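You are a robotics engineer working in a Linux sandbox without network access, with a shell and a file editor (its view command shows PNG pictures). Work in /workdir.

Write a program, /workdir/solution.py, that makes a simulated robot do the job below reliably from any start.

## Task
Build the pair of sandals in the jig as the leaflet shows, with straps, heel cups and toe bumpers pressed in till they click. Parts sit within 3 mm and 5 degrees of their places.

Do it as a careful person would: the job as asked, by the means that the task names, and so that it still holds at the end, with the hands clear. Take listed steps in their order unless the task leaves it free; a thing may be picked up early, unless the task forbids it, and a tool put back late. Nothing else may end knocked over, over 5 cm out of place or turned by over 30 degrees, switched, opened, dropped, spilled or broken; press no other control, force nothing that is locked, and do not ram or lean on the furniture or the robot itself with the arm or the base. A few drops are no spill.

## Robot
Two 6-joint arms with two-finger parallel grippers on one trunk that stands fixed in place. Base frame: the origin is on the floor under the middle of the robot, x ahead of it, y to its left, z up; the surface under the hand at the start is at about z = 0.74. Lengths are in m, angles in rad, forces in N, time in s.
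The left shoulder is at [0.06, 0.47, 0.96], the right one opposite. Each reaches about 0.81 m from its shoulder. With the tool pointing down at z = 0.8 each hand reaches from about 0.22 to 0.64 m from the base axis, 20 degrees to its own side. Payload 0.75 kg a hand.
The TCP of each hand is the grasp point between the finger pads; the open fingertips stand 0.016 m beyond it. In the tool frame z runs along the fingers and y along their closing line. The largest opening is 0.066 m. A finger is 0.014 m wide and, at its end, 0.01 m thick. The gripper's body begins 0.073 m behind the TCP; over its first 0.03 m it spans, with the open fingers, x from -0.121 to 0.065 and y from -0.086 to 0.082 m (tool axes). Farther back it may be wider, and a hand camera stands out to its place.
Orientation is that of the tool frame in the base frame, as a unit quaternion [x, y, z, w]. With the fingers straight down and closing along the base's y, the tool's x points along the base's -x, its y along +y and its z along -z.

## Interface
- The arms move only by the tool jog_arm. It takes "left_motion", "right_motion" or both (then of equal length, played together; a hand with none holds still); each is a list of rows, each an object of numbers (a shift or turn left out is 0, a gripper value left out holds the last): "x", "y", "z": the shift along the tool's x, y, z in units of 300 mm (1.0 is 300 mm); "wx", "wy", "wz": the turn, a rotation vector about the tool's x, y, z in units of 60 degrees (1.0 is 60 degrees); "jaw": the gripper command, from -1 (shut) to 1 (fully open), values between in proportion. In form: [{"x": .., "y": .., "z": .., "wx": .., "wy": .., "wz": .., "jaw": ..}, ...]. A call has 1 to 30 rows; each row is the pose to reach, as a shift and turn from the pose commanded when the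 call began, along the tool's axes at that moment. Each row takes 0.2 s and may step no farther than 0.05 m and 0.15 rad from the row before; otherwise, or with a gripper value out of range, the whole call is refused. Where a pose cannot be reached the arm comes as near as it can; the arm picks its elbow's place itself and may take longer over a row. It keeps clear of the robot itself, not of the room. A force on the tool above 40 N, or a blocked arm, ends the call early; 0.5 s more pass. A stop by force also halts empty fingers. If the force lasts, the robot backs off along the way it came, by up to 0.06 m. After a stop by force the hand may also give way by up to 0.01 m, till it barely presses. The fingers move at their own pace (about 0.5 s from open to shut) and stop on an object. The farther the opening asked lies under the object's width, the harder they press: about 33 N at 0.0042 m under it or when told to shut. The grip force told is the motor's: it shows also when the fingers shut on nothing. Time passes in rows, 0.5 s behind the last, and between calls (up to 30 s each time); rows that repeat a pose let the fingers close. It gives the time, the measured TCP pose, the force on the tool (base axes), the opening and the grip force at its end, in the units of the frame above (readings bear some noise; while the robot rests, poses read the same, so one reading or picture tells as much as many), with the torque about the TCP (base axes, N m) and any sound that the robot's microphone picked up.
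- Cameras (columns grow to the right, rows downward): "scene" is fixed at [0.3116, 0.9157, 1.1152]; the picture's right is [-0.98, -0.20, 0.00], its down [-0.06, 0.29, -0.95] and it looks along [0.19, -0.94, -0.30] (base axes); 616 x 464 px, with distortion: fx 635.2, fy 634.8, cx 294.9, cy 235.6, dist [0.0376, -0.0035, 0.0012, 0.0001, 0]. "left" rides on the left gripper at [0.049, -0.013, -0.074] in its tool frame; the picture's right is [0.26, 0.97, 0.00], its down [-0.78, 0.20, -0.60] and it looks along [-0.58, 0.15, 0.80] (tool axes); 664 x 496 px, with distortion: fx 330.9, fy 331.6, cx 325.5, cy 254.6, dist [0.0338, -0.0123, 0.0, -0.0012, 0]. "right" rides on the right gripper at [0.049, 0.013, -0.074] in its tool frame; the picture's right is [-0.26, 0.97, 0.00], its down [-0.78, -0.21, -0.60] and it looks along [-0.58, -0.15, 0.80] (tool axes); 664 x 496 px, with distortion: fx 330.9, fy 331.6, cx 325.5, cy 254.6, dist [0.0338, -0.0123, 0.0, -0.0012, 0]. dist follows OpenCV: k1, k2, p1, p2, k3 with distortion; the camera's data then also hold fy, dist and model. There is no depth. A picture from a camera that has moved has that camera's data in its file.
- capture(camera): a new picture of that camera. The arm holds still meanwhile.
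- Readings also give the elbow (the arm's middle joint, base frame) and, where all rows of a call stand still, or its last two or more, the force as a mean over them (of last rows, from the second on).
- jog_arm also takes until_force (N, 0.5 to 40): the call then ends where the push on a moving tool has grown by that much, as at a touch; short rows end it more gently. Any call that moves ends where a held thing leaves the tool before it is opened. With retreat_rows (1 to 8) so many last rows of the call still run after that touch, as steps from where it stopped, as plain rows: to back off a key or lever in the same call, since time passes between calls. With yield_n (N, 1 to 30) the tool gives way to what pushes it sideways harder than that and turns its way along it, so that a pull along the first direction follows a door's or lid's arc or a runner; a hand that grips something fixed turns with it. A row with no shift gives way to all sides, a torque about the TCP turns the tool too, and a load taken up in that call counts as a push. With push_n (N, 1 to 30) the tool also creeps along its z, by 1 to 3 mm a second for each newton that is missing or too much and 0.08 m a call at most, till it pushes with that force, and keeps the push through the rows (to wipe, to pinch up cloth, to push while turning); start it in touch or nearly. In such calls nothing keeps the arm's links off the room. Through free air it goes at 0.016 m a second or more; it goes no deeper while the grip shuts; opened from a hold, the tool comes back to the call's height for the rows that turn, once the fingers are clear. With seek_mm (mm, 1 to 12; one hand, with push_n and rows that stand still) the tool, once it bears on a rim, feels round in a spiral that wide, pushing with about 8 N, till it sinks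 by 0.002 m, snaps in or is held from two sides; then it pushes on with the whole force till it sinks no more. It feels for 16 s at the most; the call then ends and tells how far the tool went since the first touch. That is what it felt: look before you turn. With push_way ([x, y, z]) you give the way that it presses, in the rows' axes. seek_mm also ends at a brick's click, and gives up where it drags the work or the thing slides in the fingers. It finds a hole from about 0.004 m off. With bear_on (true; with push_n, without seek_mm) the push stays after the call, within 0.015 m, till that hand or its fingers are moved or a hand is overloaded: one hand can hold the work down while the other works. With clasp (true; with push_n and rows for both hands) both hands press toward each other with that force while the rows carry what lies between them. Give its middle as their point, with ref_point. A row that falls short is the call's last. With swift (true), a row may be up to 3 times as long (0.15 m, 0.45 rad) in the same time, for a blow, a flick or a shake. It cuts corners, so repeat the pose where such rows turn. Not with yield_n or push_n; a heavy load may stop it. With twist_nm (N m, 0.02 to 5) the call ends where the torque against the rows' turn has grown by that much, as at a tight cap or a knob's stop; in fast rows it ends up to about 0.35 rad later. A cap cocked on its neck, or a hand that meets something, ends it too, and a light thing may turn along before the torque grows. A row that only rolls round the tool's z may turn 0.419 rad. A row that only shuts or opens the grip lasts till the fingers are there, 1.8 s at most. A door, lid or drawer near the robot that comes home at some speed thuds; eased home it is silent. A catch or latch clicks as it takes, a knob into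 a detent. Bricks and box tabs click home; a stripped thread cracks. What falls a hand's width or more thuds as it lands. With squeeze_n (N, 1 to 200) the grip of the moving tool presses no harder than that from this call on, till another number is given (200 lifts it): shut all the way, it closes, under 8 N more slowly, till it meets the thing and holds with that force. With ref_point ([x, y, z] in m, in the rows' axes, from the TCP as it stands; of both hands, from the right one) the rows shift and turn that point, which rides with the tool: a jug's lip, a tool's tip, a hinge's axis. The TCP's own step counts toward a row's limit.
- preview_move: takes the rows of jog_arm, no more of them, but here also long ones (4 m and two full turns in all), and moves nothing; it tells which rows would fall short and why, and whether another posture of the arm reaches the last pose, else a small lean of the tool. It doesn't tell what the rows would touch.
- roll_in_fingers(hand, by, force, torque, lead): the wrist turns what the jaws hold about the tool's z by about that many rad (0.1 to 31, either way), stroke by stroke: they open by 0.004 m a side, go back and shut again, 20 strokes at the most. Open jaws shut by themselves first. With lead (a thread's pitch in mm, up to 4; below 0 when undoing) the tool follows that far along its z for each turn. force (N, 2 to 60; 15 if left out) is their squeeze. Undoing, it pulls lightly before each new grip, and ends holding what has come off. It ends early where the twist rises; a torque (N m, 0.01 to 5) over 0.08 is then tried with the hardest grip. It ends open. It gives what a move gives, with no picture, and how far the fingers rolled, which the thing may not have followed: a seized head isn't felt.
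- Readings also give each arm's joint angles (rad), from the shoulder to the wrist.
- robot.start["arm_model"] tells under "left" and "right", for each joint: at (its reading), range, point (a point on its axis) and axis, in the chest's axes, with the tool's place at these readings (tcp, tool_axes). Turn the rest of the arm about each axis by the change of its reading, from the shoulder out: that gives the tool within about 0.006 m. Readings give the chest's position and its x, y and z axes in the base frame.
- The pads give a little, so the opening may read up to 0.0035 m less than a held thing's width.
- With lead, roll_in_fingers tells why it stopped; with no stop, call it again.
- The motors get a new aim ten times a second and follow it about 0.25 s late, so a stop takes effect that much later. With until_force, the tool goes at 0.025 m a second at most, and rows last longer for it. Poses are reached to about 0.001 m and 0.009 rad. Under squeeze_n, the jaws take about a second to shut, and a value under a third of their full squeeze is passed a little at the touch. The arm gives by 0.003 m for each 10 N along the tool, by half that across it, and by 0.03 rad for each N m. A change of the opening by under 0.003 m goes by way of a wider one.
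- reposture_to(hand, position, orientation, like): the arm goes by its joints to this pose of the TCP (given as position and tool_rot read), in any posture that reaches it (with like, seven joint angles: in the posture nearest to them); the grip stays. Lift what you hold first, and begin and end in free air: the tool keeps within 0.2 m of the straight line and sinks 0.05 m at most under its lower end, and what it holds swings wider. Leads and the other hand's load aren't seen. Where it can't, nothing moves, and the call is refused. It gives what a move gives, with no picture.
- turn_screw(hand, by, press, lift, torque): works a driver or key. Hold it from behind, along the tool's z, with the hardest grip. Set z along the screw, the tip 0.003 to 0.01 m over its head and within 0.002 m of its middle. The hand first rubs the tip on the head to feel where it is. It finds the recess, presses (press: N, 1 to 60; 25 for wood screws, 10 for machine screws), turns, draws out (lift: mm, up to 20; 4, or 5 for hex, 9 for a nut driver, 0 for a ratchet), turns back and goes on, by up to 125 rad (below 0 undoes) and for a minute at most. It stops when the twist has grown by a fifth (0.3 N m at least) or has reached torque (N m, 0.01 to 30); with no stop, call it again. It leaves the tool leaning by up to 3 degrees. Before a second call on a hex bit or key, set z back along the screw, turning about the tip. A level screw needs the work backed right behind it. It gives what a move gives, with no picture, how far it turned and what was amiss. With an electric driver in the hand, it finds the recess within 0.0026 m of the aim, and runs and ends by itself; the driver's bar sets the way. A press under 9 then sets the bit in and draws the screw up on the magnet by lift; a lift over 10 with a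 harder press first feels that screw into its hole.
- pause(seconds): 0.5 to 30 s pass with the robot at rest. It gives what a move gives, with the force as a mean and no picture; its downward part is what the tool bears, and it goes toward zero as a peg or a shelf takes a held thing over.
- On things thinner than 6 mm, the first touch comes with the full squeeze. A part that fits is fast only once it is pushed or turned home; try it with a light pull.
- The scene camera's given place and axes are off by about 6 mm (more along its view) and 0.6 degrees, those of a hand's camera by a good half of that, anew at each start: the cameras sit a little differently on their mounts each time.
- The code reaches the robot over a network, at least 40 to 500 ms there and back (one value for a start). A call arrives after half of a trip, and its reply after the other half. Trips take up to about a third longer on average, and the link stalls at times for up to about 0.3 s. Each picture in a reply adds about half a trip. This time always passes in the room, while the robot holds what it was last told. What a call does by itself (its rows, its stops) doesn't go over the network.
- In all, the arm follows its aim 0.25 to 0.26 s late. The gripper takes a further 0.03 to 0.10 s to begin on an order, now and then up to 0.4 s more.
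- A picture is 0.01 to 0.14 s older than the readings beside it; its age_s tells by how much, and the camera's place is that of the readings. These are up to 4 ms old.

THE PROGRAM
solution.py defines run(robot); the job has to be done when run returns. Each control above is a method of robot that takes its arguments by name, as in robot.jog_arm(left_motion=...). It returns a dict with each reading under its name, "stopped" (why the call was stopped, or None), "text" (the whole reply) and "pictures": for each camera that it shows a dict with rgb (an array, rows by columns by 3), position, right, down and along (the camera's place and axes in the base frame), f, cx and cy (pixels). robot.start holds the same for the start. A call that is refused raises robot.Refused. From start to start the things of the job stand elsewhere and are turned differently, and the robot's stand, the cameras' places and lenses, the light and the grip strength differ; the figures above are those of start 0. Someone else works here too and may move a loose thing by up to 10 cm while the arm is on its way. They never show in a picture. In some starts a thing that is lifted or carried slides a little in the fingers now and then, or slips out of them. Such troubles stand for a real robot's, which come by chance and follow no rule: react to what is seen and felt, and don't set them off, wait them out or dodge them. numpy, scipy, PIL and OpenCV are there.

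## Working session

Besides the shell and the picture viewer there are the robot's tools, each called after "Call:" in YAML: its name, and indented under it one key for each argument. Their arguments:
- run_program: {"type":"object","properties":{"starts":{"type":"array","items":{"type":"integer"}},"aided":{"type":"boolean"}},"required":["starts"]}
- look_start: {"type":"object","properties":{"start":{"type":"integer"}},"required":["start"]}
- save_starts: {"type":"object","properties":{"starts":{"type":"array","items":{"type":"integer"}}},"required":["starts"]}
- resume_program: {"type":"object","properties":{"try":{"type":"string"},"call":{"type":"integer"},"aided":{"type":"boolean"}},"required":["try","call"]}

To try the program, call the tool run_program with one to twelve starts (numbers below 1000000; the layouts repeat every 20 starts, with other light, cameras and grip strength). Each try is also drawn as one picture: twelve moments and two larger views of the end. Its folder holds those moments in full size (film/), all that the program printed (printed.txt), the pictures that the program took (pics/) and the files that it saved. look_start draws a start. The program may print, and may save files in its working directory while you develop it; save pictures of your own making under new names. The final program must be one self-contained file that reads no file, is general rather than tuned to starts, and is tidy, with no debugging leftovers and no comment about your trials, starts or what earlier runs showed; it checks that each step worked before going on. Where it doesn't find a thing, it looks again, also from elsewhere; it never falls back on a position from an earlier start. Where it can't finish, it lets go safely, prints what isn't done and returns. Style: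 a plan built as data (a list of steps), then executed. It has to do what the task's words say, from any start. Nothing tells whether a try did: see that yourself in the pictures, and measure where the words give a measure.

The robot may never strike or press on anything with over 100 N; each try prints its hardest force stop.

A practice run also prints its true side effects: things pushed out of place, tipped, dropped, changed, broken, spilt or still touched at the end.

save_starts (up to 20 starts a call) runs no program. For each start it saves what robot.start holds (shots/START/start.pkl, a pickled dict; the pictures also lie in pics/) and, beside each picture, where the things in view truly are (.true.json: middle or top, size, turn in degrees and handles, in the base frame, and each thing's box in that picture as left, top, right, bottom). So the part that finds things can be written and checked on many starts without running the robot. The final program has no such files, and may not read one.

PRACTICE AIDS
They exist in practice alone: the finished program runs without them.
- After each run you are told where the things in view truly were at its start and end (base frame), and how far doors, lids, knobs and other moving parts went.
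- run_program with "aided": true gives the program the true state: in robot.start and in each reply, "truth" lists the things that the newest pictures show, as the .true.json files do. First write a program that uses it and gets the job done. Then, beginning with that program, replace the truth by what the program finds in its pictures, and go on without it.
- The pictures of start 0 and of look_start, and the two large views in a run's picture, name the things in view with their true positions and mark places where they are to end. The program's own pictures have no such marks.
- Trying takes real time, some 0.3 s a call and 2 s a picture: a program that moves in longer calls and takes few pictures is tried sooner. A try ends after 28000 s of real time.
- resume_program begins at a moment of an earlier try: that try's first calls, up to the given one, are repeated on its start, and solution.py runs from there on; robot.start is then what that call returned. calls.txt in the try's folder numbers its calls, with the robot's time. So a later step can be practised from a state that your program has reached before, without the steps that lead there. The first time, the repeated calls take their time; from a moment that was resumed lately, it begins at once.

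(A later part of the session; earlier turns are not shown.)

```bash
cd /workdir; ls runs/007_start0 runs/007_start0/film; wc runs/007_start*/printed.txt; cut -c1-170 runs/007_start0/printed.txt | head -230
```

```text
runs/007_start0:
calls.txt
film
film.png
pics
printed.txt
rec.pkl
solution.py

runs/007_start0/film:
00_0s.png
01_51s.png
02_108s.png
03_160s.png
04_255s.png
05_399s.png
06_620s.png
07_812s.png
08_1005s.png
09_1180s.png
10_1457s.png
11_1760s.png
   562  10863  65747 runs/007_start0/printed.txt
   526   9563  57435 runs/007_start1/printed.txt
   102   1647  10268 runs/007_start2/printed.txt
  1190  22073 133450 total
[4 p2 10s] survey left [('left outsole', 0.9437664665575846, array([0.4824, 0.1519])), ('left footbed', 0.9400054666196715, array([0.437 , 0.2606])), ('left shank', 0.970
[8 p4 20s] survey right [('right outsole', 0.8790766598579127, array([ 0.4849, -0.2271])), ('right footbed', 0.9054922185899107, array([ 0.4871, -0.3525])), ('right shank
[8 p4 20s] grasp left outsole 10.829012395625595 (10, 0, 0) 0.0
[12 p5 30s] reach [ 2.4 -2.4  1.4] [-0.3 -0.5 -0.3]
[13 p5 33s] reach [-1.   0.2 -3.1] [ 0.2  0.2 -0. ]
[14 p5 35s] reach [ 0.8 -0.3 -2. ] [-0.2 -0.1  0. ]
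[15 p5 37s] gap 0.0542 0.052000000000000005
[16 p6 37s] held [ 0.7  0.  -2.3 -0.2 -0.   0.1]
[21 p8 44s] hover [-0.1  2.4 10.1  0.6 -0.  -0. ] 0.9241295195150886 [('rack', 0.8), ('jig', 0.83), ('left outsole', 0.92), ('left heel cup', 0.97), ('left toe bumper', 0
[23 p9 48s] hover [ 0.2  0.3 14.   0.2  0.2  0.3] 0.9202271109904898 [('rack', 0.8), ('jig', 0.9), ('left outsole', 0.92), ('left heel cup', 0.97), ('left toe bumper', 0.
[24 p9 51s] sink 2 0 [ 1.7 -1.9  6.8 -0.5 -0.4  0.1] [ 0.4 -0.8 -0.3] None []
[25 p10 51s] blocked [ 1.9 -2.   6.5 -0.5 -0.5  0.1]
[27 p11 55s] hover [-1.2  2.1  8.3  0.4  0.3  0.2] 0.9155315042399486 [('rack', 0.75), ('jig', 0.9), ('left outsole', 0.92), ('left heel cup', 0.97), ('left toe bumper', 
[29 p12 58s] hover [ 0.8 -1.1 14.1 -0.  -0.  -0.1] 0.9248332158755362 [('rack', 0.78), ('jig', 0.9), ('left outsole', 0.92), ('left heel cup', 0.97), ('left toe bumper', 
[31 p13 62s] hover [-1.5  0.5 10.6  0.2  0.3 -0.1] 0.9235430423146299 [('rack', 0.77), ('jig', 0.87), ('left outsole', 0.92), ('left heel cup', 0.97), ('left toe bumper',
[33 p14 66s] hover [-0.1  0.4 13.8  0.  -0.1 -0.1] 0.9229655359350001 [('rack', 0.81), ('jig', 0.88), ('left outsole', 0.92), ('left heel cup', 0.97), ('left toe bumper',
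[34 p14 70s] sink 2 0 [ 3.1 -2.6 10.7 -0.7 -0.7 -0.2] [ 1.  -2.4 -0.3] None []
[35 p15 70s] blocked [ 3.  -2.   9.6 -0.7 -0.6 -0.1]
[37 p16 73s] hover [-0.2  1.8 13.9  0.3  0.3  0.2] 0.9230152312171112 [('rack', 0.81), ('jig', 0.86), ('left outsole', 0.92), ('left heel cup', 0.98), ('left toe bumper',
[39 p17 76s] hover [ 1.4 -1.2 15.2 -0.3 -0.3  0. ] 0.9217737601686269 [('rack', 0.81), ('jig', 0.89), ('left outsole', 0.92), ('left heel cup', 0.97), ('left toe bumper',
[41 p18 80s] hover [-0.4 -0.1 15.1  0.1  0.1 -0.1] 0.9090199682447533 [('rack', 0.81), ('jig', 0.87), ('left outsole', 0.91), ('left heel cup', 0.97), ('left toe bumper',
[42 p18 84s] sink 2 0 [ 1.7 -2.7 10.9 -0.6 -0.5 -0.2] [ 1.1 -1.2 -0.6] None []
[43 p19 84s] blocked [ 1.7 -2.8 11.2 -0.6 -0.5 -0.2]
[45 p20 87s] hover [-0.2 -1.1 14.6 -0.1 -0.   0.1] 0.9243636340272529 [('rack', 0.81), ('jig', 0.91), ('left outsole', 0.92), ('left heel cup', 0.96), ('left toe bumper',
[47 p21 91s] hover [-0.9 -0.5 16.2 -0.1  0.1 -0.1] 0.9230515717487368 [('rack', 0.81), ('jig', 0.88), ('left outsole', 0.92), ('left heel cup', 0.98), ('left toe bumper',
[49 p22 94s] hover [ 1.2 -0.5 14.8 -0.  -0.3 -0.2] 0.9205151151653779 [('rack', 0.8), ('jig', 0.86), ('left outsole', 0.92), ('left heel cup', 0.96), ('left toe bumper', 
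[51 p23 98s] hover [ 0.1  0.  15.5 -0.1  0.   0.2] 0.9222503746508814 [('rack', 0.79), ('jig', 0.91), ('left outsole', 0.92), ('left heel cup', 0.97), ('left toe bumper',
[52 p23 102s] sink 2 0 [-0.8  1.   4.7 -0.1  0.  -0.1] [-2.5  3.2 -0.7] None []
[53 p24 102s] blocked [-0.2  0.9  5.3 -0.1 -0.1 -0.1]
[54 p24 105s] sink 0 3 [ 0.5 -0.2  2.2 -0.2 -0.1 -0.2] [ 1.8 -2.   0.4] None []
[55 p25 105s] in [ 0.3 -0.   1.7 -0.2 -0.1 -0.2]
[58 p26 109s] placed left outsole [ 0.2 -0.1 -0.6 -0.  -0.2 -0.1] 0.9007139269875365
[60 p26 113s] grasp right outsole 11.425607685445797 (10, 0, 0) 0.0
[64 p27 122s] reach [ 0.1 -0.5  0.6] [-0.  -0.  -0.2]
[65 p27 124s] gap 0.054 0.052000000000000005
[66 p28 124s] held [ 0.7  0.   0.6  0.1 -0.2 -0.3]
[71 p30 131s] hover [ 1.4 -3.6 12.2 -0.5  0.1 -0.1] 0.8947634314672978 [('rack', 0.81), ('jig', 0.88), ('right toe bumper', 0.98), ('right outsole', 0.89), ('right heel c
[73 p31 134s] hover [-0.4 -1.1 10.3 -0.5  0.3 -0.1] 0.8850561468268061 [('rack', 0.8), ('jig', 0.9), ('right toe bumper', 0.97), ('right outsole', 0.89), ('right heel cup
[75 p32 138s] hover [ 0.6 -0.6 10.2 -0.2  0.   0.4] 0.8835395402515408 [('rack', 0.81), ('jig', 0.9), ('right toe bumper', 0.96), ('right outsole', 0.88), ('right heel cu
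[76 p32 142s] sink 2 0 [ 0.3  1.5  4.7  0.3 -0.2  0. ] [-0.7  0.  -0.6] None []
[77 p33 142s] blocked [ 0.3  1.7  5.   0.3 -0.1  0. ]
[79 p34 145s] hover [ 0.3  0.5 13.5  0.1 -0.1 -0.1] 0.88908349930176 [('rack', 0.79), ('jig', 0.9), ('right toe bumper', 0.97), ('right outsole', 0.89), ('right heel cup'
[80 p34 149s] sink 2 0 [ 0.7  2.3  8.5  0.8 -0.4  0.1] [-0.1  1.   0. ] None []
[81 p35 149s] blocked [ 0.6  2.3  8.4  0.7 -0.4  0.2]
[83 p36 152s] hover [-3.2 -0.5 10.3 -0.1  0.5 -0.1] 0.8755921393698746 [('rack', 0.82), ('jig', 0.91), ('right toe bumper', 0.98), ('right outsole', 0.88), ('right heel c
[85 p37 156s] hover [ 0.5 -1.9 14.6 -0.2 -0.1 -0.3] 0.8956972706271922 [('rack', 0.8), ('jig', 0.88), ('right toe bumper', 0.96), ('right outsole', 0.9), ('right heel cup
[87 p38 160s] hover [ 1.2  1.3 16.4  0.3 -0.2  0.1] 0.891406827611427 [('rack', 0.79), ('jig', 0.9), ('right toe bumper', 0.98), ('right outsole', 0.89), ('right heel cup
[89 p39 163s] hover [ 0.8  1.7 16.4  0.3 -0.1  0.3] 0.8890668862187199 [('rack', 0.8), ('jig', 0.9), ('right toe bumper', 0.97), ('right outsole', 0.89), ('right heel cup
[90 p39 167s] sink 2 0 [ 0.4  0.5  5.6  0.1 -0.  -0. ] [-1.1 -1.7  0.1] None []
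[91 p40 167s] blocked [ 0.6  0.1  5.9  0.1 -0.1 -0. ]
[93 p41 171s] hover [-2.  -0.5 11.  -0.4  0.5  0.1] 0.8883211150585583 [('rack', 0.82), ('jig', 0.92), ('right toe bumper', 0.97), ('right outsole', 0.89), ('right heel c
[95 p42 174s] hover [ 0.9  1.5 12.8  0.2 -0.1  0. ] 0.8937600445797911 [('rack', 0.81), ('jig', 0.9), ('right toe bumper', 0.97), ('right outsole', 0.89), ('right heel cu
[97 p43 178s] hover [-0.9  0.  12.7  0.  -0.1  0.1] 0.8857196127915807 [('rack', 0.81), ('jig', 0.9), ('right toe bumper', 0.97), ('right outsole', 0.89), ('right heel cu
[99 p44 181s] hover [ 1.6  1.2 15.7  0.2 -0.2 -0.1] 0.8905242704614524 [('rack', 0.8), ('jig', 0.91), ('right toe bumper', 0.98), ('right outsole', 0.89), ('right heel cu
[100 p44 185s] sink 2 0 [ 0.9  0.4  8.   0.3 -0.3 -0.1] [-1.  -0.7 -0.3] None []
[101 p45 185s] blocked [ 1.   0.6  8.4  0.3 -0.3 -0.1]
[102 p45 188s] sink 0 3 [-1.1 -0.3  1.5  0.1 -0.1 -0.1] [-0.4 -0.8 -0.9] None []
[103 p46 188s] in [-0.9 -0.8  1.7  0.  -0.1 -0.2]
[106 p47 191s] placed right outsole [-0.9 -0.7 -0.4 -0.1 -0.1 -0.2] 0.8818613193936093
[106 p47 191s] grasp right shank 10.28424405953672 (10, 0, 0) 0.0
[110 p48 202s] reach [0.1 1.8 2.5] [0.3 0.3 0.3]
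[111 p48 205s] reach [ 1.9 -0.7  1.9] [-0.   0.1 -0.2]
[112 p48 208s] reach [ 1.1 -0.3  1.7] [ 0.   0.2 -0.2]
[113 p48 209s] gap 0.0088 0.01
[114 p49 209s] held [ 0.7 -0.3  1.9 -0.1  0.2  0.6]
[119 p51 217s] hover [ 0.7 -3.6 14.6 -0.7 -0.1  0.1] 0.5156335662278803 [('rack', 0.78), ('jig', 0.91), ('right toe bumper', 0.97), ('right outsole', 0.81), ('right shank
[121 p52 221s] hover [-3.6  0.6 13.3  0.8  3.6 -0.8] 0.7180543375356014 [('rack', 0.85), ('jig', 0.86), ('right toe bumper', 0.92), ('right outsole', 0.79), ('right heel 
[123 p53 224s] hover [ 2.4  1.8 10.7 -0.3 -0.7  0.4] 0.6468839365314786 [('rack', 0.88), ('jig', 0.8), ('right outsole', 0.85), ('right heel cup', 0.92), ('right shank', 
[125 p54 227s] hover [-1.9  0.8 11.3 -0.2  0.4  0.1] 0.8139695357626938 [('rack', 0.81), ('jig', 0.82), ('right toe bumper', 0.95), ('right outsole', 0.82), ('right heel 
[126 p54 231s] sink 3 0 [ 1.2  2.8 10.4  0.4 -0.5 -0.2] [-1.5 -0.9  4.6] None []
[127 p55 231s] blocked [ 2.   1.9 10.9  0.  -0.3 -0. ]
[129 p56 234s] hover [-0.3  0.4 11.4 -0.1  1.3 -0.5] 0.7698680788349839 [('rack', 0.87), ('jig', 0.82), ('right toe bumper', 0.87), ('right outsole', 0.81), ('right heel 
[130 p56 238s] sink 3 0 [ 2.1  1.9 11.4  0.5 -0.7 -0.4] [ 0.8 -1.2  2.5] None []
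[131 p57 238s] blocked [ 2.   1.3 10.7  0.4 -0.6 -0.4]
[133 p58 241s] hover [-0.7  0.  13.1  0.4  0.5 -0.3] 0.5326962945105796 [('rack', 0.84), ('jig', 0.81), ('right toe bumper', 0.95), ('right outsole', 0.83), ('right heel 
[134 p58 244s] sink 3 0 [ 2.2  1.1  9.6  0.4 -0.6 -0.1] [-0.6 -2.7  1.7] None []
[135 p59 244s] blocked [ 2.6  1.4 10.   0.3 -0.8  0. ]
[137 p60 248s] hover [-1.1  0.6 11.9  0.3  0.4 -0.6] 0.7701743573154364 [('rack', 0.84), ('jig', 0.81), ('right toe bumper', 0.95), ('right outsole', 0.83), ('right heel 
[139 p61 251s] hover [ 1.8  0.2 13.3  0.1 -0.1  0.2] 0.5356199384694489 [('rack', 0.85), ('jig', 0.8), ('right toe bumper', 0.9), ('right outsole', 0.84), ('right heel cu
[141 p62 255s] hover [-0.2  0.3 13.4  0.   0.2  0. ] 0.5723271718933041 [('rack', 0.87), ('jig', 0.81), ('right toe bumper', 0.9), ('right outsole', 0.83), ('right heel c
[142 p62 258s] sink 3 0 [ 2.3  1.7 10.1  0.5 -0.5 -0.2] [0.1 0.4 1.3] None []
[143 p63 258s] blocked [ 2.9  1.6 10.1  0.3 -0.7 -0. ]
[144 p63 261s] sink 0 3 [ 3.5  1.8  9.6  0.5 -0.7  0.2] [-2.4 -1.9  8.1] None []
[145 p64 261s] in [ 3.4  1.7  9.6  0.3 -1.2  0.3]
[148 p65 266s] placed right shank [ 1.3 -0.7  2.3 -3.2 -0.5  0.3] 0.7942475432805437
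[149 p65 269s] grasp left shank 10.378084908056886 (10, 0, 0) 0.0
[153 p66 277s] reach [ 2.4 -0.9  3.7] [-0.4 -0.7  0.4]
[154 p66 280s] reach [-0.2  0.7 -0.3] [ 0.2  0.1 -0.1]
[155 p66 281s] gap 0.0089 0.01
[156 p67 281s] held [-0.5 -0.   0.   0.  -0.4 -0. ]
[161 p69 289s] hover [1.1 2.5 9.8 0.8 0.2 0.1] 0.6945577321891269 [('rack', 0.83), ('jig', 0.88), ('left shank', 0.69), ('left outsole', 0.84), ('left heel cup', 0.92), (
[163 p70 293s] hover [-1.2 -1.2 10.3  0.4 -0.8 -0.2] 0.6539256126296659 [('rack', 0.7), ('jig', 0.84), ('left shank', 0.65), ('left outsole', 0.84), ('left heel cup', 0.9
[165 p71 296s] hover [-2.1 -0.5 12.5  0.4 -0.1 -0.2] 0.724074479928564 [('rack', 0.68), ('jig', 0.84), ('left shank', 0.72), ('left outsole', 0.81), ('left heel cup', 0.9
[167 p72 300s] hover [-1.2  0.2 10.5  0.5 -0.2 -0.2] 0.7115335376799954 [('rack', 0.68), ('jig', 0.86), ('left shank', 0.71), ('left outsole', 0.83), ('left heel cup', 0.
[168 p72 303s] sink 3 0 [-0.2 -2.2  7.9 -0.6 -0.3 -0.1] [ 0.2 -0.5  0.3] None []
[169 p73 303s] blocked [ 0.1 -1.   7.1  0.5 -5.7 -0.9]
[171 p74 306s] hover [ 1.9  1.2 17.2  1.   3.8  0.6] 0.7363188061188829 [('rack', 0.57), ('jig', 0.94), ('left shank', 0.74), ('left outsole', 0.85), ('left heel cup', 0.
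[173 p75 310s] hover [ 0.8  2.1 10.5  0.8  1.1  0.5] 0.7530492085258229 [('rack', 0.57), ('jig', 0.91), ('left shank', 0.75), ('left outsole', 0.85), ('left heel cup', 0.
[175 p76 313s] hover [-0.9  1.  11.9  0.5  0.9  0.5] 0.7448171523915752 [('rack', 0.6), ('jig', 0.88), ('left shank', 0.74), ('left outsole', 0.84), ('left heel cup', 0.9
[177 p77 317s] hover [-2.4 -1.7 11.3 -0.4  0.1 -0.6] 0.7421323390295155 [('rack', 0.6), ('jig', 0.79), ('left shank', 0.74), ('left outsole', 0.83), ('left heel cup', 0.9
[178 p77 320s] sink 3 0 [ 0.3 -2.9 10.2 -0.7 -0.5 -0.2] [-0.2 -0.2  0.6] None []
[179 p78 320s] blocked [ 0.6 -2.8 11.1 -0.9 -0.2 -0.4]
[181 p79 324s] hover [ 0.6  0.3 13.5  0.2 -0.2  0.2] 0.7265180526861997 [('rack', 0.58), ('jig', 0.88), ('left shank', 0.73), ('left outsole', 0.84), ('left heel cup', 0.
[182 p79 327s] sink 3 0 [ 1.5 -1.8 11.2 -0.4 -0.5  0.1] [-5.9  6.5  1.5] None []
[183 p80 327s] blocked [ 1.1 -1.7 10.5 -0.2 -0.6  0.3]
[185 p81 331s] hover [-0.8 -1.8 13.2  0.   0.2 -0.2] 0.7243774224071692 [('rack', 0.57), ('jig', 0.85), ('left shank', 0.72), ('left outsole', 0.86), ('left heel cup', 0.
[187 p82 334s] hover [-0.5 -1.3 11.  -0.3  0.2 -0.3] 0.7501255526792163 [('rack', 0.58), ('jig', 0.83), ('left shank', 0.75), ('left outsole', 0.81), ('left heel cup', 0.
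[189 p83 338s] hover [-0.8  2.2 10.4  0.4  0.1  0.1] 0.741972157584103 [('rack', 0.53), ('jig', 0.87), ('left shank', 0.74), ('left outsole', 0.85), ('left heel cup', 0.9
[191 p84 341s] hover [ 0.9 -0.3 13.  -0.  -0.3  0.1] 0.7401577797252832 [('rack', 0.56), ('jig', 0.84), ('left shank', 0.74), ('left outsole', 0.84), ('left heel cup', 0.
[192 p84 344s] sink 3 0 [ 1.3 -3.2 11.5 -0.7 -0.4 -0.2] [-0.5 -0.2  1.5] None []
[193 p85 344s] blocked [ 1.6 -3.  12.  -1.  -0.1 -0.4]
[194 p85 348s] sink 0 3 [ 2.   0.7  1.9 -0.1 -0.2  0.1] [ 3.1 -3.9  3.7] None []
[195 p86 348s] in [ 1.8  0.4  1.8 -0.  -0.4  0.2]
[198 p87 352s] placed left shank [ 0.9 -0.8  1.8 -5.4  1.2 -0.2] 0.8346844054452955
[198 p87 352s] grasp left heel cushion 10.018126385811748 (10, 180, 165) 0.0
[203 p88 364s] reach [ 0.9 -2.8  3.7] [-0.2 -0.8  0.1]
[204 p88 366s] reach [-1.5 -0.2 -0.6] [ 0.1  0.2 -0.1]
[205 p88 369s] reach [-1.3 -0.4 -2.2] [-0.2  0.2 -0.1]
[206 p88 370s] gap 0.0205 0.022
[207 p89 370s] held [-0.6  0.1 -1.7 -0.1  0.1 -0.2]
[212 p91 379s] hover [ 0.6  2.2 11.8  0.5 -0.2  0.2] 0.9667734260077021 [('jig', 0.75), ('left shank', 0.62), ('left outsole', 0.8), ('left heel cushion', 0.97)]
[214 p92 382s] hover [-0.2 -0.6 13.9  0.1 -0.2  0.2] 0.8999674402533461 [('jig', 0.75), ('left shank', 0.64), ('left outsole', 0.8), ('left heel cushion', 0.9)]
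[215 p92 386s] sink 3 0 [ 0.1 -2.7  7.5 -0.5 -0.2 -0.3] [-0.8 -0.3  2.4] None []
[216 p93 386s] blocked [ 0.9 -2.3  8.1 -0.5 -0.2 -0.3]
[218 p94 389s] hover [-1.1  1.4  7.7  0.4  0.1 -0.2] 0.9159662175282965 [('jig', 0.75), ('left shank', 0.67), ('left outsole', 0.76), ('left heel cushion', 0.92)]
[220 p95 392s] hover [-0.2 -0.8 11.1  0.1  0.1 -0.2] 0.9027651097547273 [('jig', 0.75), ('left shank', 0.64), ('left outsole', 0.78), ('left heel cushion', 0.9)]
[221 p95 396s] sink 3 0 [ 0.9 -2.3  7.9 -0.5 -0.4 -0.2] [ 1.1 -2.5  3.5] None []
[222 p96 396s] blocked [ 1.  -2.3  8.2 -0.5 -0.4 -0.2]
[224 p97 399s] hover [-1.2  0.6  8.5  0.1  0.1 -0.1] 0.9655728775425425 [('jig', 0.75), ('left shank', 0.6), ('left outsole', 0.73), ('left heel cushion', 0.97)]
[226 p98 402s] hover [-0.4  0.1 11.2  0.2  0.1 -0.1] 0.8963196275941392 [('jig', 0.75), ('left shank', 0.63), ('left outsole', 0.78), ('left heel cushion', 0.9)]
[227 p98 406s] sink 3 0 [ 0.6 -2.2 10.1 -0.5 -0.3 -0.2] [ 1.3 -1.9  0.2] None []
[228 p99 406s] blocked [ 0.9 -2.1 10.1 -0.6 -0.4 -0.2]
[230 p100 409s] hover [-0.2  1.3 10.8  0.1 -0.1  0.1] 0.9494473502133457 [('jig', 0.74), ('left shank', 0.66), ('left outsole', 0.78), ('left heel cushion', 0.95)]
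[232 p101 413s] hover [-1.5  2.1 12.   0.3  0.1  0.2] 0.9329663241324062 [('jig', 0.73), ('left shank', 0.61), ('left outsole', 0.75), ('left heel cushion', 0.93)]
[234 p102 416s] hover [ 1.6 -0.7 15.9 -0.3 -0.4  0.1] 0.9259080910080455 [('jig', 0.77), ('left shank', 0.62), ('left outsole', 0.76), ('left heel cushion', 0.93)]
[236 p103 419s] hover [ 0.7 -0.8 14.6 -0.3 -0.2 -0.2] 0.9225194461454913 [('jig', 0.76), ('left shank', 0.62), ('left outsole', 0.77), ('left heel cushion', 0.92)]
[237 p103 423s] sink 3 0 [ 1.3 -2.8  8.5 -0.7 -0.3 -0.1] [ 1.4 -2.2  1.1] None []
[238 p104 423s] blocked [ 1.4 -2.2  8.4 -0.7 -0.4 -0.1]
[239 p104 426s] sink 0 3 [ 0.4 -0.6  6.4 -0.4 -0.1 -0.1] [ 1.2 -0.7  4.4] None []
[240 p105 426s] in [ 0.4 -0.7  6.6 -0.4 -0.1 -0.1]
[243 p106 430s] placed left heel cushion [ 0.3 -0.6  1.1 -0.6 -0.2 -0.1] 0.8845552819264864
[243 p106 430s] grasp left ball cushion 21.332444380519163 (19, 0, 0) 0.0
[247 p107 440s] reach [1.2 0.2 0.7] [ 0.1 -0.4 -0. ]
[248 p107 442s] gap 0.0209 0.022
[249 p108 442s] held [ 0.6 -0.1  0.2  0.3 -0.5  0.1]
[254 p110 450s] hover [ 0.3  1.6  9.1  0.8  0.1 -0.1] 0.9370481481430972 [('rack', 0.9), ('jig', 0.8), ('left shank', 0.87), ('left ball cushion', 0.94), ('right outsole'
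[256 p111 454s] hover [-0.1  0.6  7.6  0.1  0.3 -0.2] 0.9469594233186587 [('rack', 0.88), ('jig', 0.77), ('left shank', 0.87), ('left ball cushion', 0.95), ('left outsole
[257 p111 457s] sink 3 0 [0.6 0.8 6.  0.  0.1 0.2] [-2.1  2.4  0.8] None []
[258 p112 457s] blocked [ 1.  -0.1  7.6 -0.   0.2  0.1]
[260 p113 461s] hover [-0.1  1.8  7.4  0.3  0.5 -0.1] 0.9235514989032941 [('rack', 0.87), ('jig', 0.8), ('left shank', 0.87), ('left ball cushion', 0.92), ('left outsole'
[262 p114 464s] hover [-1.1  1.5 10.7  0.3  0.2  0.2] 0.9364726075449913 [('rack', 0.84), ('jig', 0.82), ('left shank', 0.85), ('left ball cushion', 0.94), ('right outsol
[264 p115 468s] hover [ 1.2 -1.4 17.7 -0.2 -0.2  0. ] 0.9253796939200573 [('rack', 0.84), ('jig', 0.8), ('left shank', 0.84), ('left ball cushion', 0.93), ('right outsole
[266 p116 472s] hover [-1.7  1.  11.1  0.2  0.3  0.3] 0.9344295385213797 [('rack', 0.87), ('jig', 0.81), ('left shank', 0.89), ('left ball cushion', 0.93), ('left outsole
[267 p116 475s] sink 3 0 [ 0.9 -0.8  9.6 -0.2 -0.2 -0.1] [-4.6  3.9 -0.3] None []
[268 p117 475s] blocked [ 1.7 -0.2 10.6 -0.2 -0.2 -0.1]
[270 p118 478s] hover [-1.4  1.4 11.8  0.2  0.4  0.1] 0.9355082284292937 [('rack', 0.83), ('jig', 0.82), ('left shank', 0.88), ('left ball cushion', 0.94), ('right outsol
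[272 p119 482s] hover [ 0.7 -0.5 13.6 -0.2 -0.1  0. ] 0.9372309009277852 [('rack', 0.86), ('jig', 0.81), ('left shank', 0.89), ('left ball cushion', 0.94), ('right outsol
[273 p119 485s] sink 3 0 [ 2.5 -2.  11.1 -0.5 -0.5 -0. ] [ 3.1 -3.3  0.7] None []
[274 p120 485s] blocked [ 2.2 -1.8 10.3 -0.4 -0.3 -0.1]
[276 p121 489s] hover [-1.1  0.7  7.7  0.4 -0.2 -0.5] 0.9066883448086788 [('rack', 0.85), ('jig', 0.78), ('left shank', 0.88), ('left ball cushion', 0.91), ('right outsol
[278 p122 492s] hover [ 1.2 -1.8 19.3 -0.4 -0.2  0.1] 0.9292905685903574 [('rack', 0.85), ('jig', 0.75), ('left shank', 0.86), ('left ball cushion', 0.93), ('right outsol
[280 p123 496s] hover [-0.2 -0.5 11.3  0.2  0.  -0.3] 0.9398712435774852 [('rack', 0.86), ('jig', 0.8), ('left shank', 0.88), ('left ball cushion', 0.94), ('right outsole
[281 p123 499s] sink 3 0 [ 0.7 -2.1  7.7 -0.6 -0.3  0.2] [ 1.1 -2.   0.7] None []
[282 p124 499s] blocked [ 0.7 -1.9  8.1 -0.5 -0.1  0.1]
[283 p124 503s] sink 0 3 [ 1.3 -0.5  6.5 -0.2 -0.3  0.1] [ 2.7 -3.8  6.9] None []
[284 p125 503s] in [ 0.7 -0.9  6.9 -0.3 -0.2  0. ]
[287 p126 507s] placed left ball cushion [ 0.8  0.1  1.  -0.1  0.7 -0.5] 0.8073983954080207
[288 p126 510s] grasp right heel cushion 10.018273101386834 (10, 0, 15) 0.0
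[292 p127 519s] reach [2.3 1.8 2.2] [ 0.1 -0.9  0. ]
[293 p127 522s] reach [ 0.6 -0.1 -0.5] [ 0.1 -0.3 -0.2]
[294 p127 524s] gap 0.0205 0.022
[295 p128 524s] held [ 0.2  0.1 -0.7  0.1  0.1  0.1]
[300 p130 532s] hover [ 0.4 -1.9 10.3 -0.8  0.2 -0.2] 0.760558090149102 [('right outsole', 0.81), ('jig', 0.72), ('right heel cushion', 0.76), ('right shank', 0.73)]
[302 p131 536s] hover [-0.5 -1.6  9.  -0.1  0.1  0.1] 0.7671488956855782 [('right outsole', 0.79), ('jig', 0.71), ('right heel cushion', 0.77), ('right shank', 0.71)]
[304 p132 539s] hover [-2.3 -2.8  9.5 -0.5  0.4  0.1] 0.7827446125152916 [('right outsole', 0.8), ('jig', 0.7), ('right heel cushion', 0.78), ('right shank', 0.74)]
[306 p133 542s] hover [ 1.   0.7 13.1  0.1 -0.4  0.1] 0.7701720052057764 [('right outsole', 0.81), ('jig', 0.74), ('right heel cushion', 0.77), ('right shank', 0.77)]
[307 p133 546s] sink 3 0 [ 0.7  2.5  6.8  0.5 -0.4  0.1] [-0.9 -0.7  1.1] None []
[308 p134 546s] blocked [ 0.7  1.5  6.7  0.6 -0.4  0.1]
[310 p135 549s] hover [-0.9 -0.1 12.5 -0.1 -0.1 -0. ] 0.746210414793102 [('right outsole', 0.79), ('jig', 0.73), ('right heel cushion', 0.75), ('right shank', 0.78)]
[311 p135 553s] sink 3 0 [ 0.   3.2  9.5  0.7 -0.3  0. ] [0.2 0.4 0.7] None []
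[312 p136 553s] blocked [-0.   3.4  9.4  0.8 -0.3  0.1]
[314 p137 556s] hover [-0.2  0.4 12.7  0.2  0.1  0. ] 0.7473327507160551 [('right outsole', 0.81), ('jig', 0.76), ('right heel cushion', 0.75), ('right shank', 0.76)]
[315 p137 560s] sink 3 0 [ 2.1  1.3  8.9  0.5 -0.6  0. ] [-0.9 -1.6 -0.3] None []
[316 p138 560s] blocked [ 1.8  1.5  9.   0.6 -0.7  0. ]
[318 p139 563s] hover [-1.1 -1.2 12.6 -0.1  0.1 -0.1] 0.7634585720110402 [('right outsole', 0.79), ('jig', 0.76), ('right heel cushion', 0.76), ('right shank', 0.79)]
[320 p140 566s] hover [ 1.7  1.5 15.5  0.3 -0.4  0. ] 0.762453256041865 [('right outsole', 0.82), ('jig', 0.72), ('right heel cushion', 0.76), ('right shank', 0.78)]
[322 p141 570s] hover [ 0.1  1.  14.2  0.4 -0.1  0.1] 0.7483145718995664 [('right outsole', 0.81), ('jig', 0.73), ('right heel cushion', 0.75), ('right shank', 0.78)]
[324 p142 573s] hover [ 0.7 -1.5 12.8  0.2 -0.1 -0.1] 0.7607061810982366 [('right outsole', 0.82), ('jig', 0.75), ('right heel cushion', 0.76), ('right shank', 0.75)]
[325 p142 577s] sink 3 0 [ 0.8 -0.5  6.8  0.  -0.3 -0.1] [-2.2 -3.2  0.2] None []
[326 p143 577s] blocked [ 0.7 -0.5  6.9  0.2 -0.4 -0.1]
[327 p143 580s] sink 0 3 [-0.3 -0.1  1.4 -0.1 -0.2 -0.1] [-1.5 -1.2  0.8] None []
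[328 p144 580s] in [ 0.1 -0.7  1.3 -0.1 -0.2 -0.2]
[331 p145 583s] placed right heel cushion [ 0.3 -0.7  0.2 -0.3  0.1 -0.4] 0.8555530001820503
[331 p145 583s] grasp right ball cushion 10.790055897512518 (10, 0, 0) 0.0
[336 p146 596s] reach [ 0.4 -1.  -0.5] [-0.3 -0.  -0.2]
[337 p146 597s] gap 0.0207 0.022
[338 p147 597s] held [ 0.8  0.1 -0.4 -0.2  0.1  0.2]
[343 p149 606s] hover [ 0.7 -2.4 12.6 -0.6  0.1 -0.2] 0.9139596765583408 [('rack', 0.81), ('jig', 0.87), ('right toe bumper', 0.9), ('right outsole', 0.78), ('left outsol
[345 p150 609s] hover [-0.3  0.6 11.  -0.  -0.2 -0. ] 0.8988992873989556 [('rack', 0.86), ('jig', 0.83), ('right toe bumper', 0.93), ('right outsole', 0.73), ('left outso
[346 p150 613s] sink 3 0 [ 0.4  0.2  5.   0.1 -0.2  0.2] [ 1.   1.1 -0.7] None []
[347 p151 613s] blocked [0.2 0.6 4.7 0.2 0.4 0.2]
[349 p152 616s] hover [-0.5 -2.2  7.5 -0.7  0.4  0. ] 0.8945428422623071 [('rack', 0.82), ('jig', 0.83), ('right toe bumper', 0.98), ('right outsole', 0.76), ('left outso
[351 p153 620s] hover [-1.7 -2.   9.5 -0.5  0.4 -0. ] 0.888561930560644 [('rack', 0.86), ('jig', 0.85), ('right toe bumper', 0.96), ('right outsole', 0.76), ('left outsol
[353 p154 623s] hover [ 1.7  1.2 12.6  0.2 -0.2 -0.1] 0.92282391779624 [('rack', 0.82), ('jig', 0.84), ('right toe bumper', 0.97), ('right outsole', 0.76), ('left outsole
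[355 p155 627s] hover [-0.1  0.4 12.7 -0.1 -0.  -0. ] 0.9143663649533904 [('rack', 0.88), ('jig', 0.82), ('right toe bumper', 0.98), ('right outsole', 0.75), ('left outso
[356 p155 630s] sink 3 0 [ 1.8  2.  11.3  0.6 -0.5 -0.1] [ 1.9  1.3 -0.7] None []
[357 p156 630s] blocked [ 1.9  1.6 11.   0.6 -0.4 -0.1]
[359 p157 634s] hover [ 0.1 -0.6 13.3 -0.  -0.   0.1] 0.9459641557996658 [('rack', 0.84), ('jig', 0.81), ('right toe bumper', 0.92), ('right outsole', 0.76), ('left outso
[360 p157 638s] sink 3 0 [ 1.2  2.5  8.5  0.6 -0.6  0.2] [ 1.   1.5 -0.9] None []
[361 p158 638s] blocked [ 1.5  1.7  8.6  0.6 -0.5  0.2]
[363 p159 642s] hover [-2.6  0.4 12.  -0.1  0.4 -0.1] 0.8999041723724679 [('rack', 0.86), ('jig', 0.81), ('right toe bumper', 0.99), ('right outsole', 0.7), ('left outsol
[365 p160 645s] hover [-0.5 -0.7 13.7 -0.2 -0.  -0.1] 0.9292404949559697 [('rack', 0.86), ('jig', 0.83), ('right toe bumper', 0.92), ('right outsole', 0.76), ('left outso
[366 p160 649s] sink 3 0 [ 0.6  2.1 11.2  0.5 -0.3 -0.1] [-3.4 -2.8  0.6] None []
[367 p161 649s] blocked [ 1.   2.3 11.9  0.6 -0.3 -0. ]
[368 p161 652s] sink 0 3 [ 1.5  2.7  8.5  0.7 -0.5  0.1] [-1.1  0.7  6.8] None []
[369 p162 652s] in [ 1.6  2.3  8.1  0.7 -0.5  0.1]
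[372 p163 656s] placed right ball cushion [-1.1  1.   7.4  8.7 -5.   1.2] 0.6102032843687654
[372 p163 656s] grasp right footbed 10.153256920739961 (10, 0, 0) 0.0
[377 p164 667s] reach [3.7 0.7 7.7] [ 0.2 -0.8  0. ]
[378 p164 670s] reach [4.4 0.8 8.1] [ 0.4 -0.7 -0.2]
[379 p164 672s] reach [4.6 1.2 7.8] [ 0.6 -0.9 -0.1]
[380 p164 674s] gap 0.0 0.052000000000000005
[381 p165 674s] held [ -1.2 -12.4   8.2   0.3  -1.5   3.2]
[386 p167 682s] hover [-5.8 -2.4  9.6 -1.   1.  -0.1] 0.0 [('right outsole', 0.53), ('jig', 0.95), ('right heel cushion', 0.54)]
[388 p168 685s] hover [-1.9 -4.1 11.5 -0.8  0.6  0.3] 0.0 [('jig', 0.94), ('right heel cushion', 0.7)]
[390 p169 688s] hover [-0.3 -1.1 14.3 -0.4  0.3 -0.2] 0.0 [('jig', 0.98), ('right heel cushion', 0.98)]
[392 p170 692s] hover [ 0.  -0.9 17.8 -0.3  0.2  0. ] 0.0 [('jig', 0.97), ('right heel cushion', 0.98)]
[393 p170 695s] sink 7 0 [ 2.2  2.4 12.3  0.6 -0.5  0.2] [-0.5 -0.9  0.5] None []
[394 p171 695s] blocked [ 2.4  2.5 12.3  0.6 -0.5  0.2]
[396 p172 699s] hover [ 0.3  1.5 18.3  0.1 -0.1  0.2] 0.0 [('jig', 0.96), ('right heel cushion', 0.97)]
```

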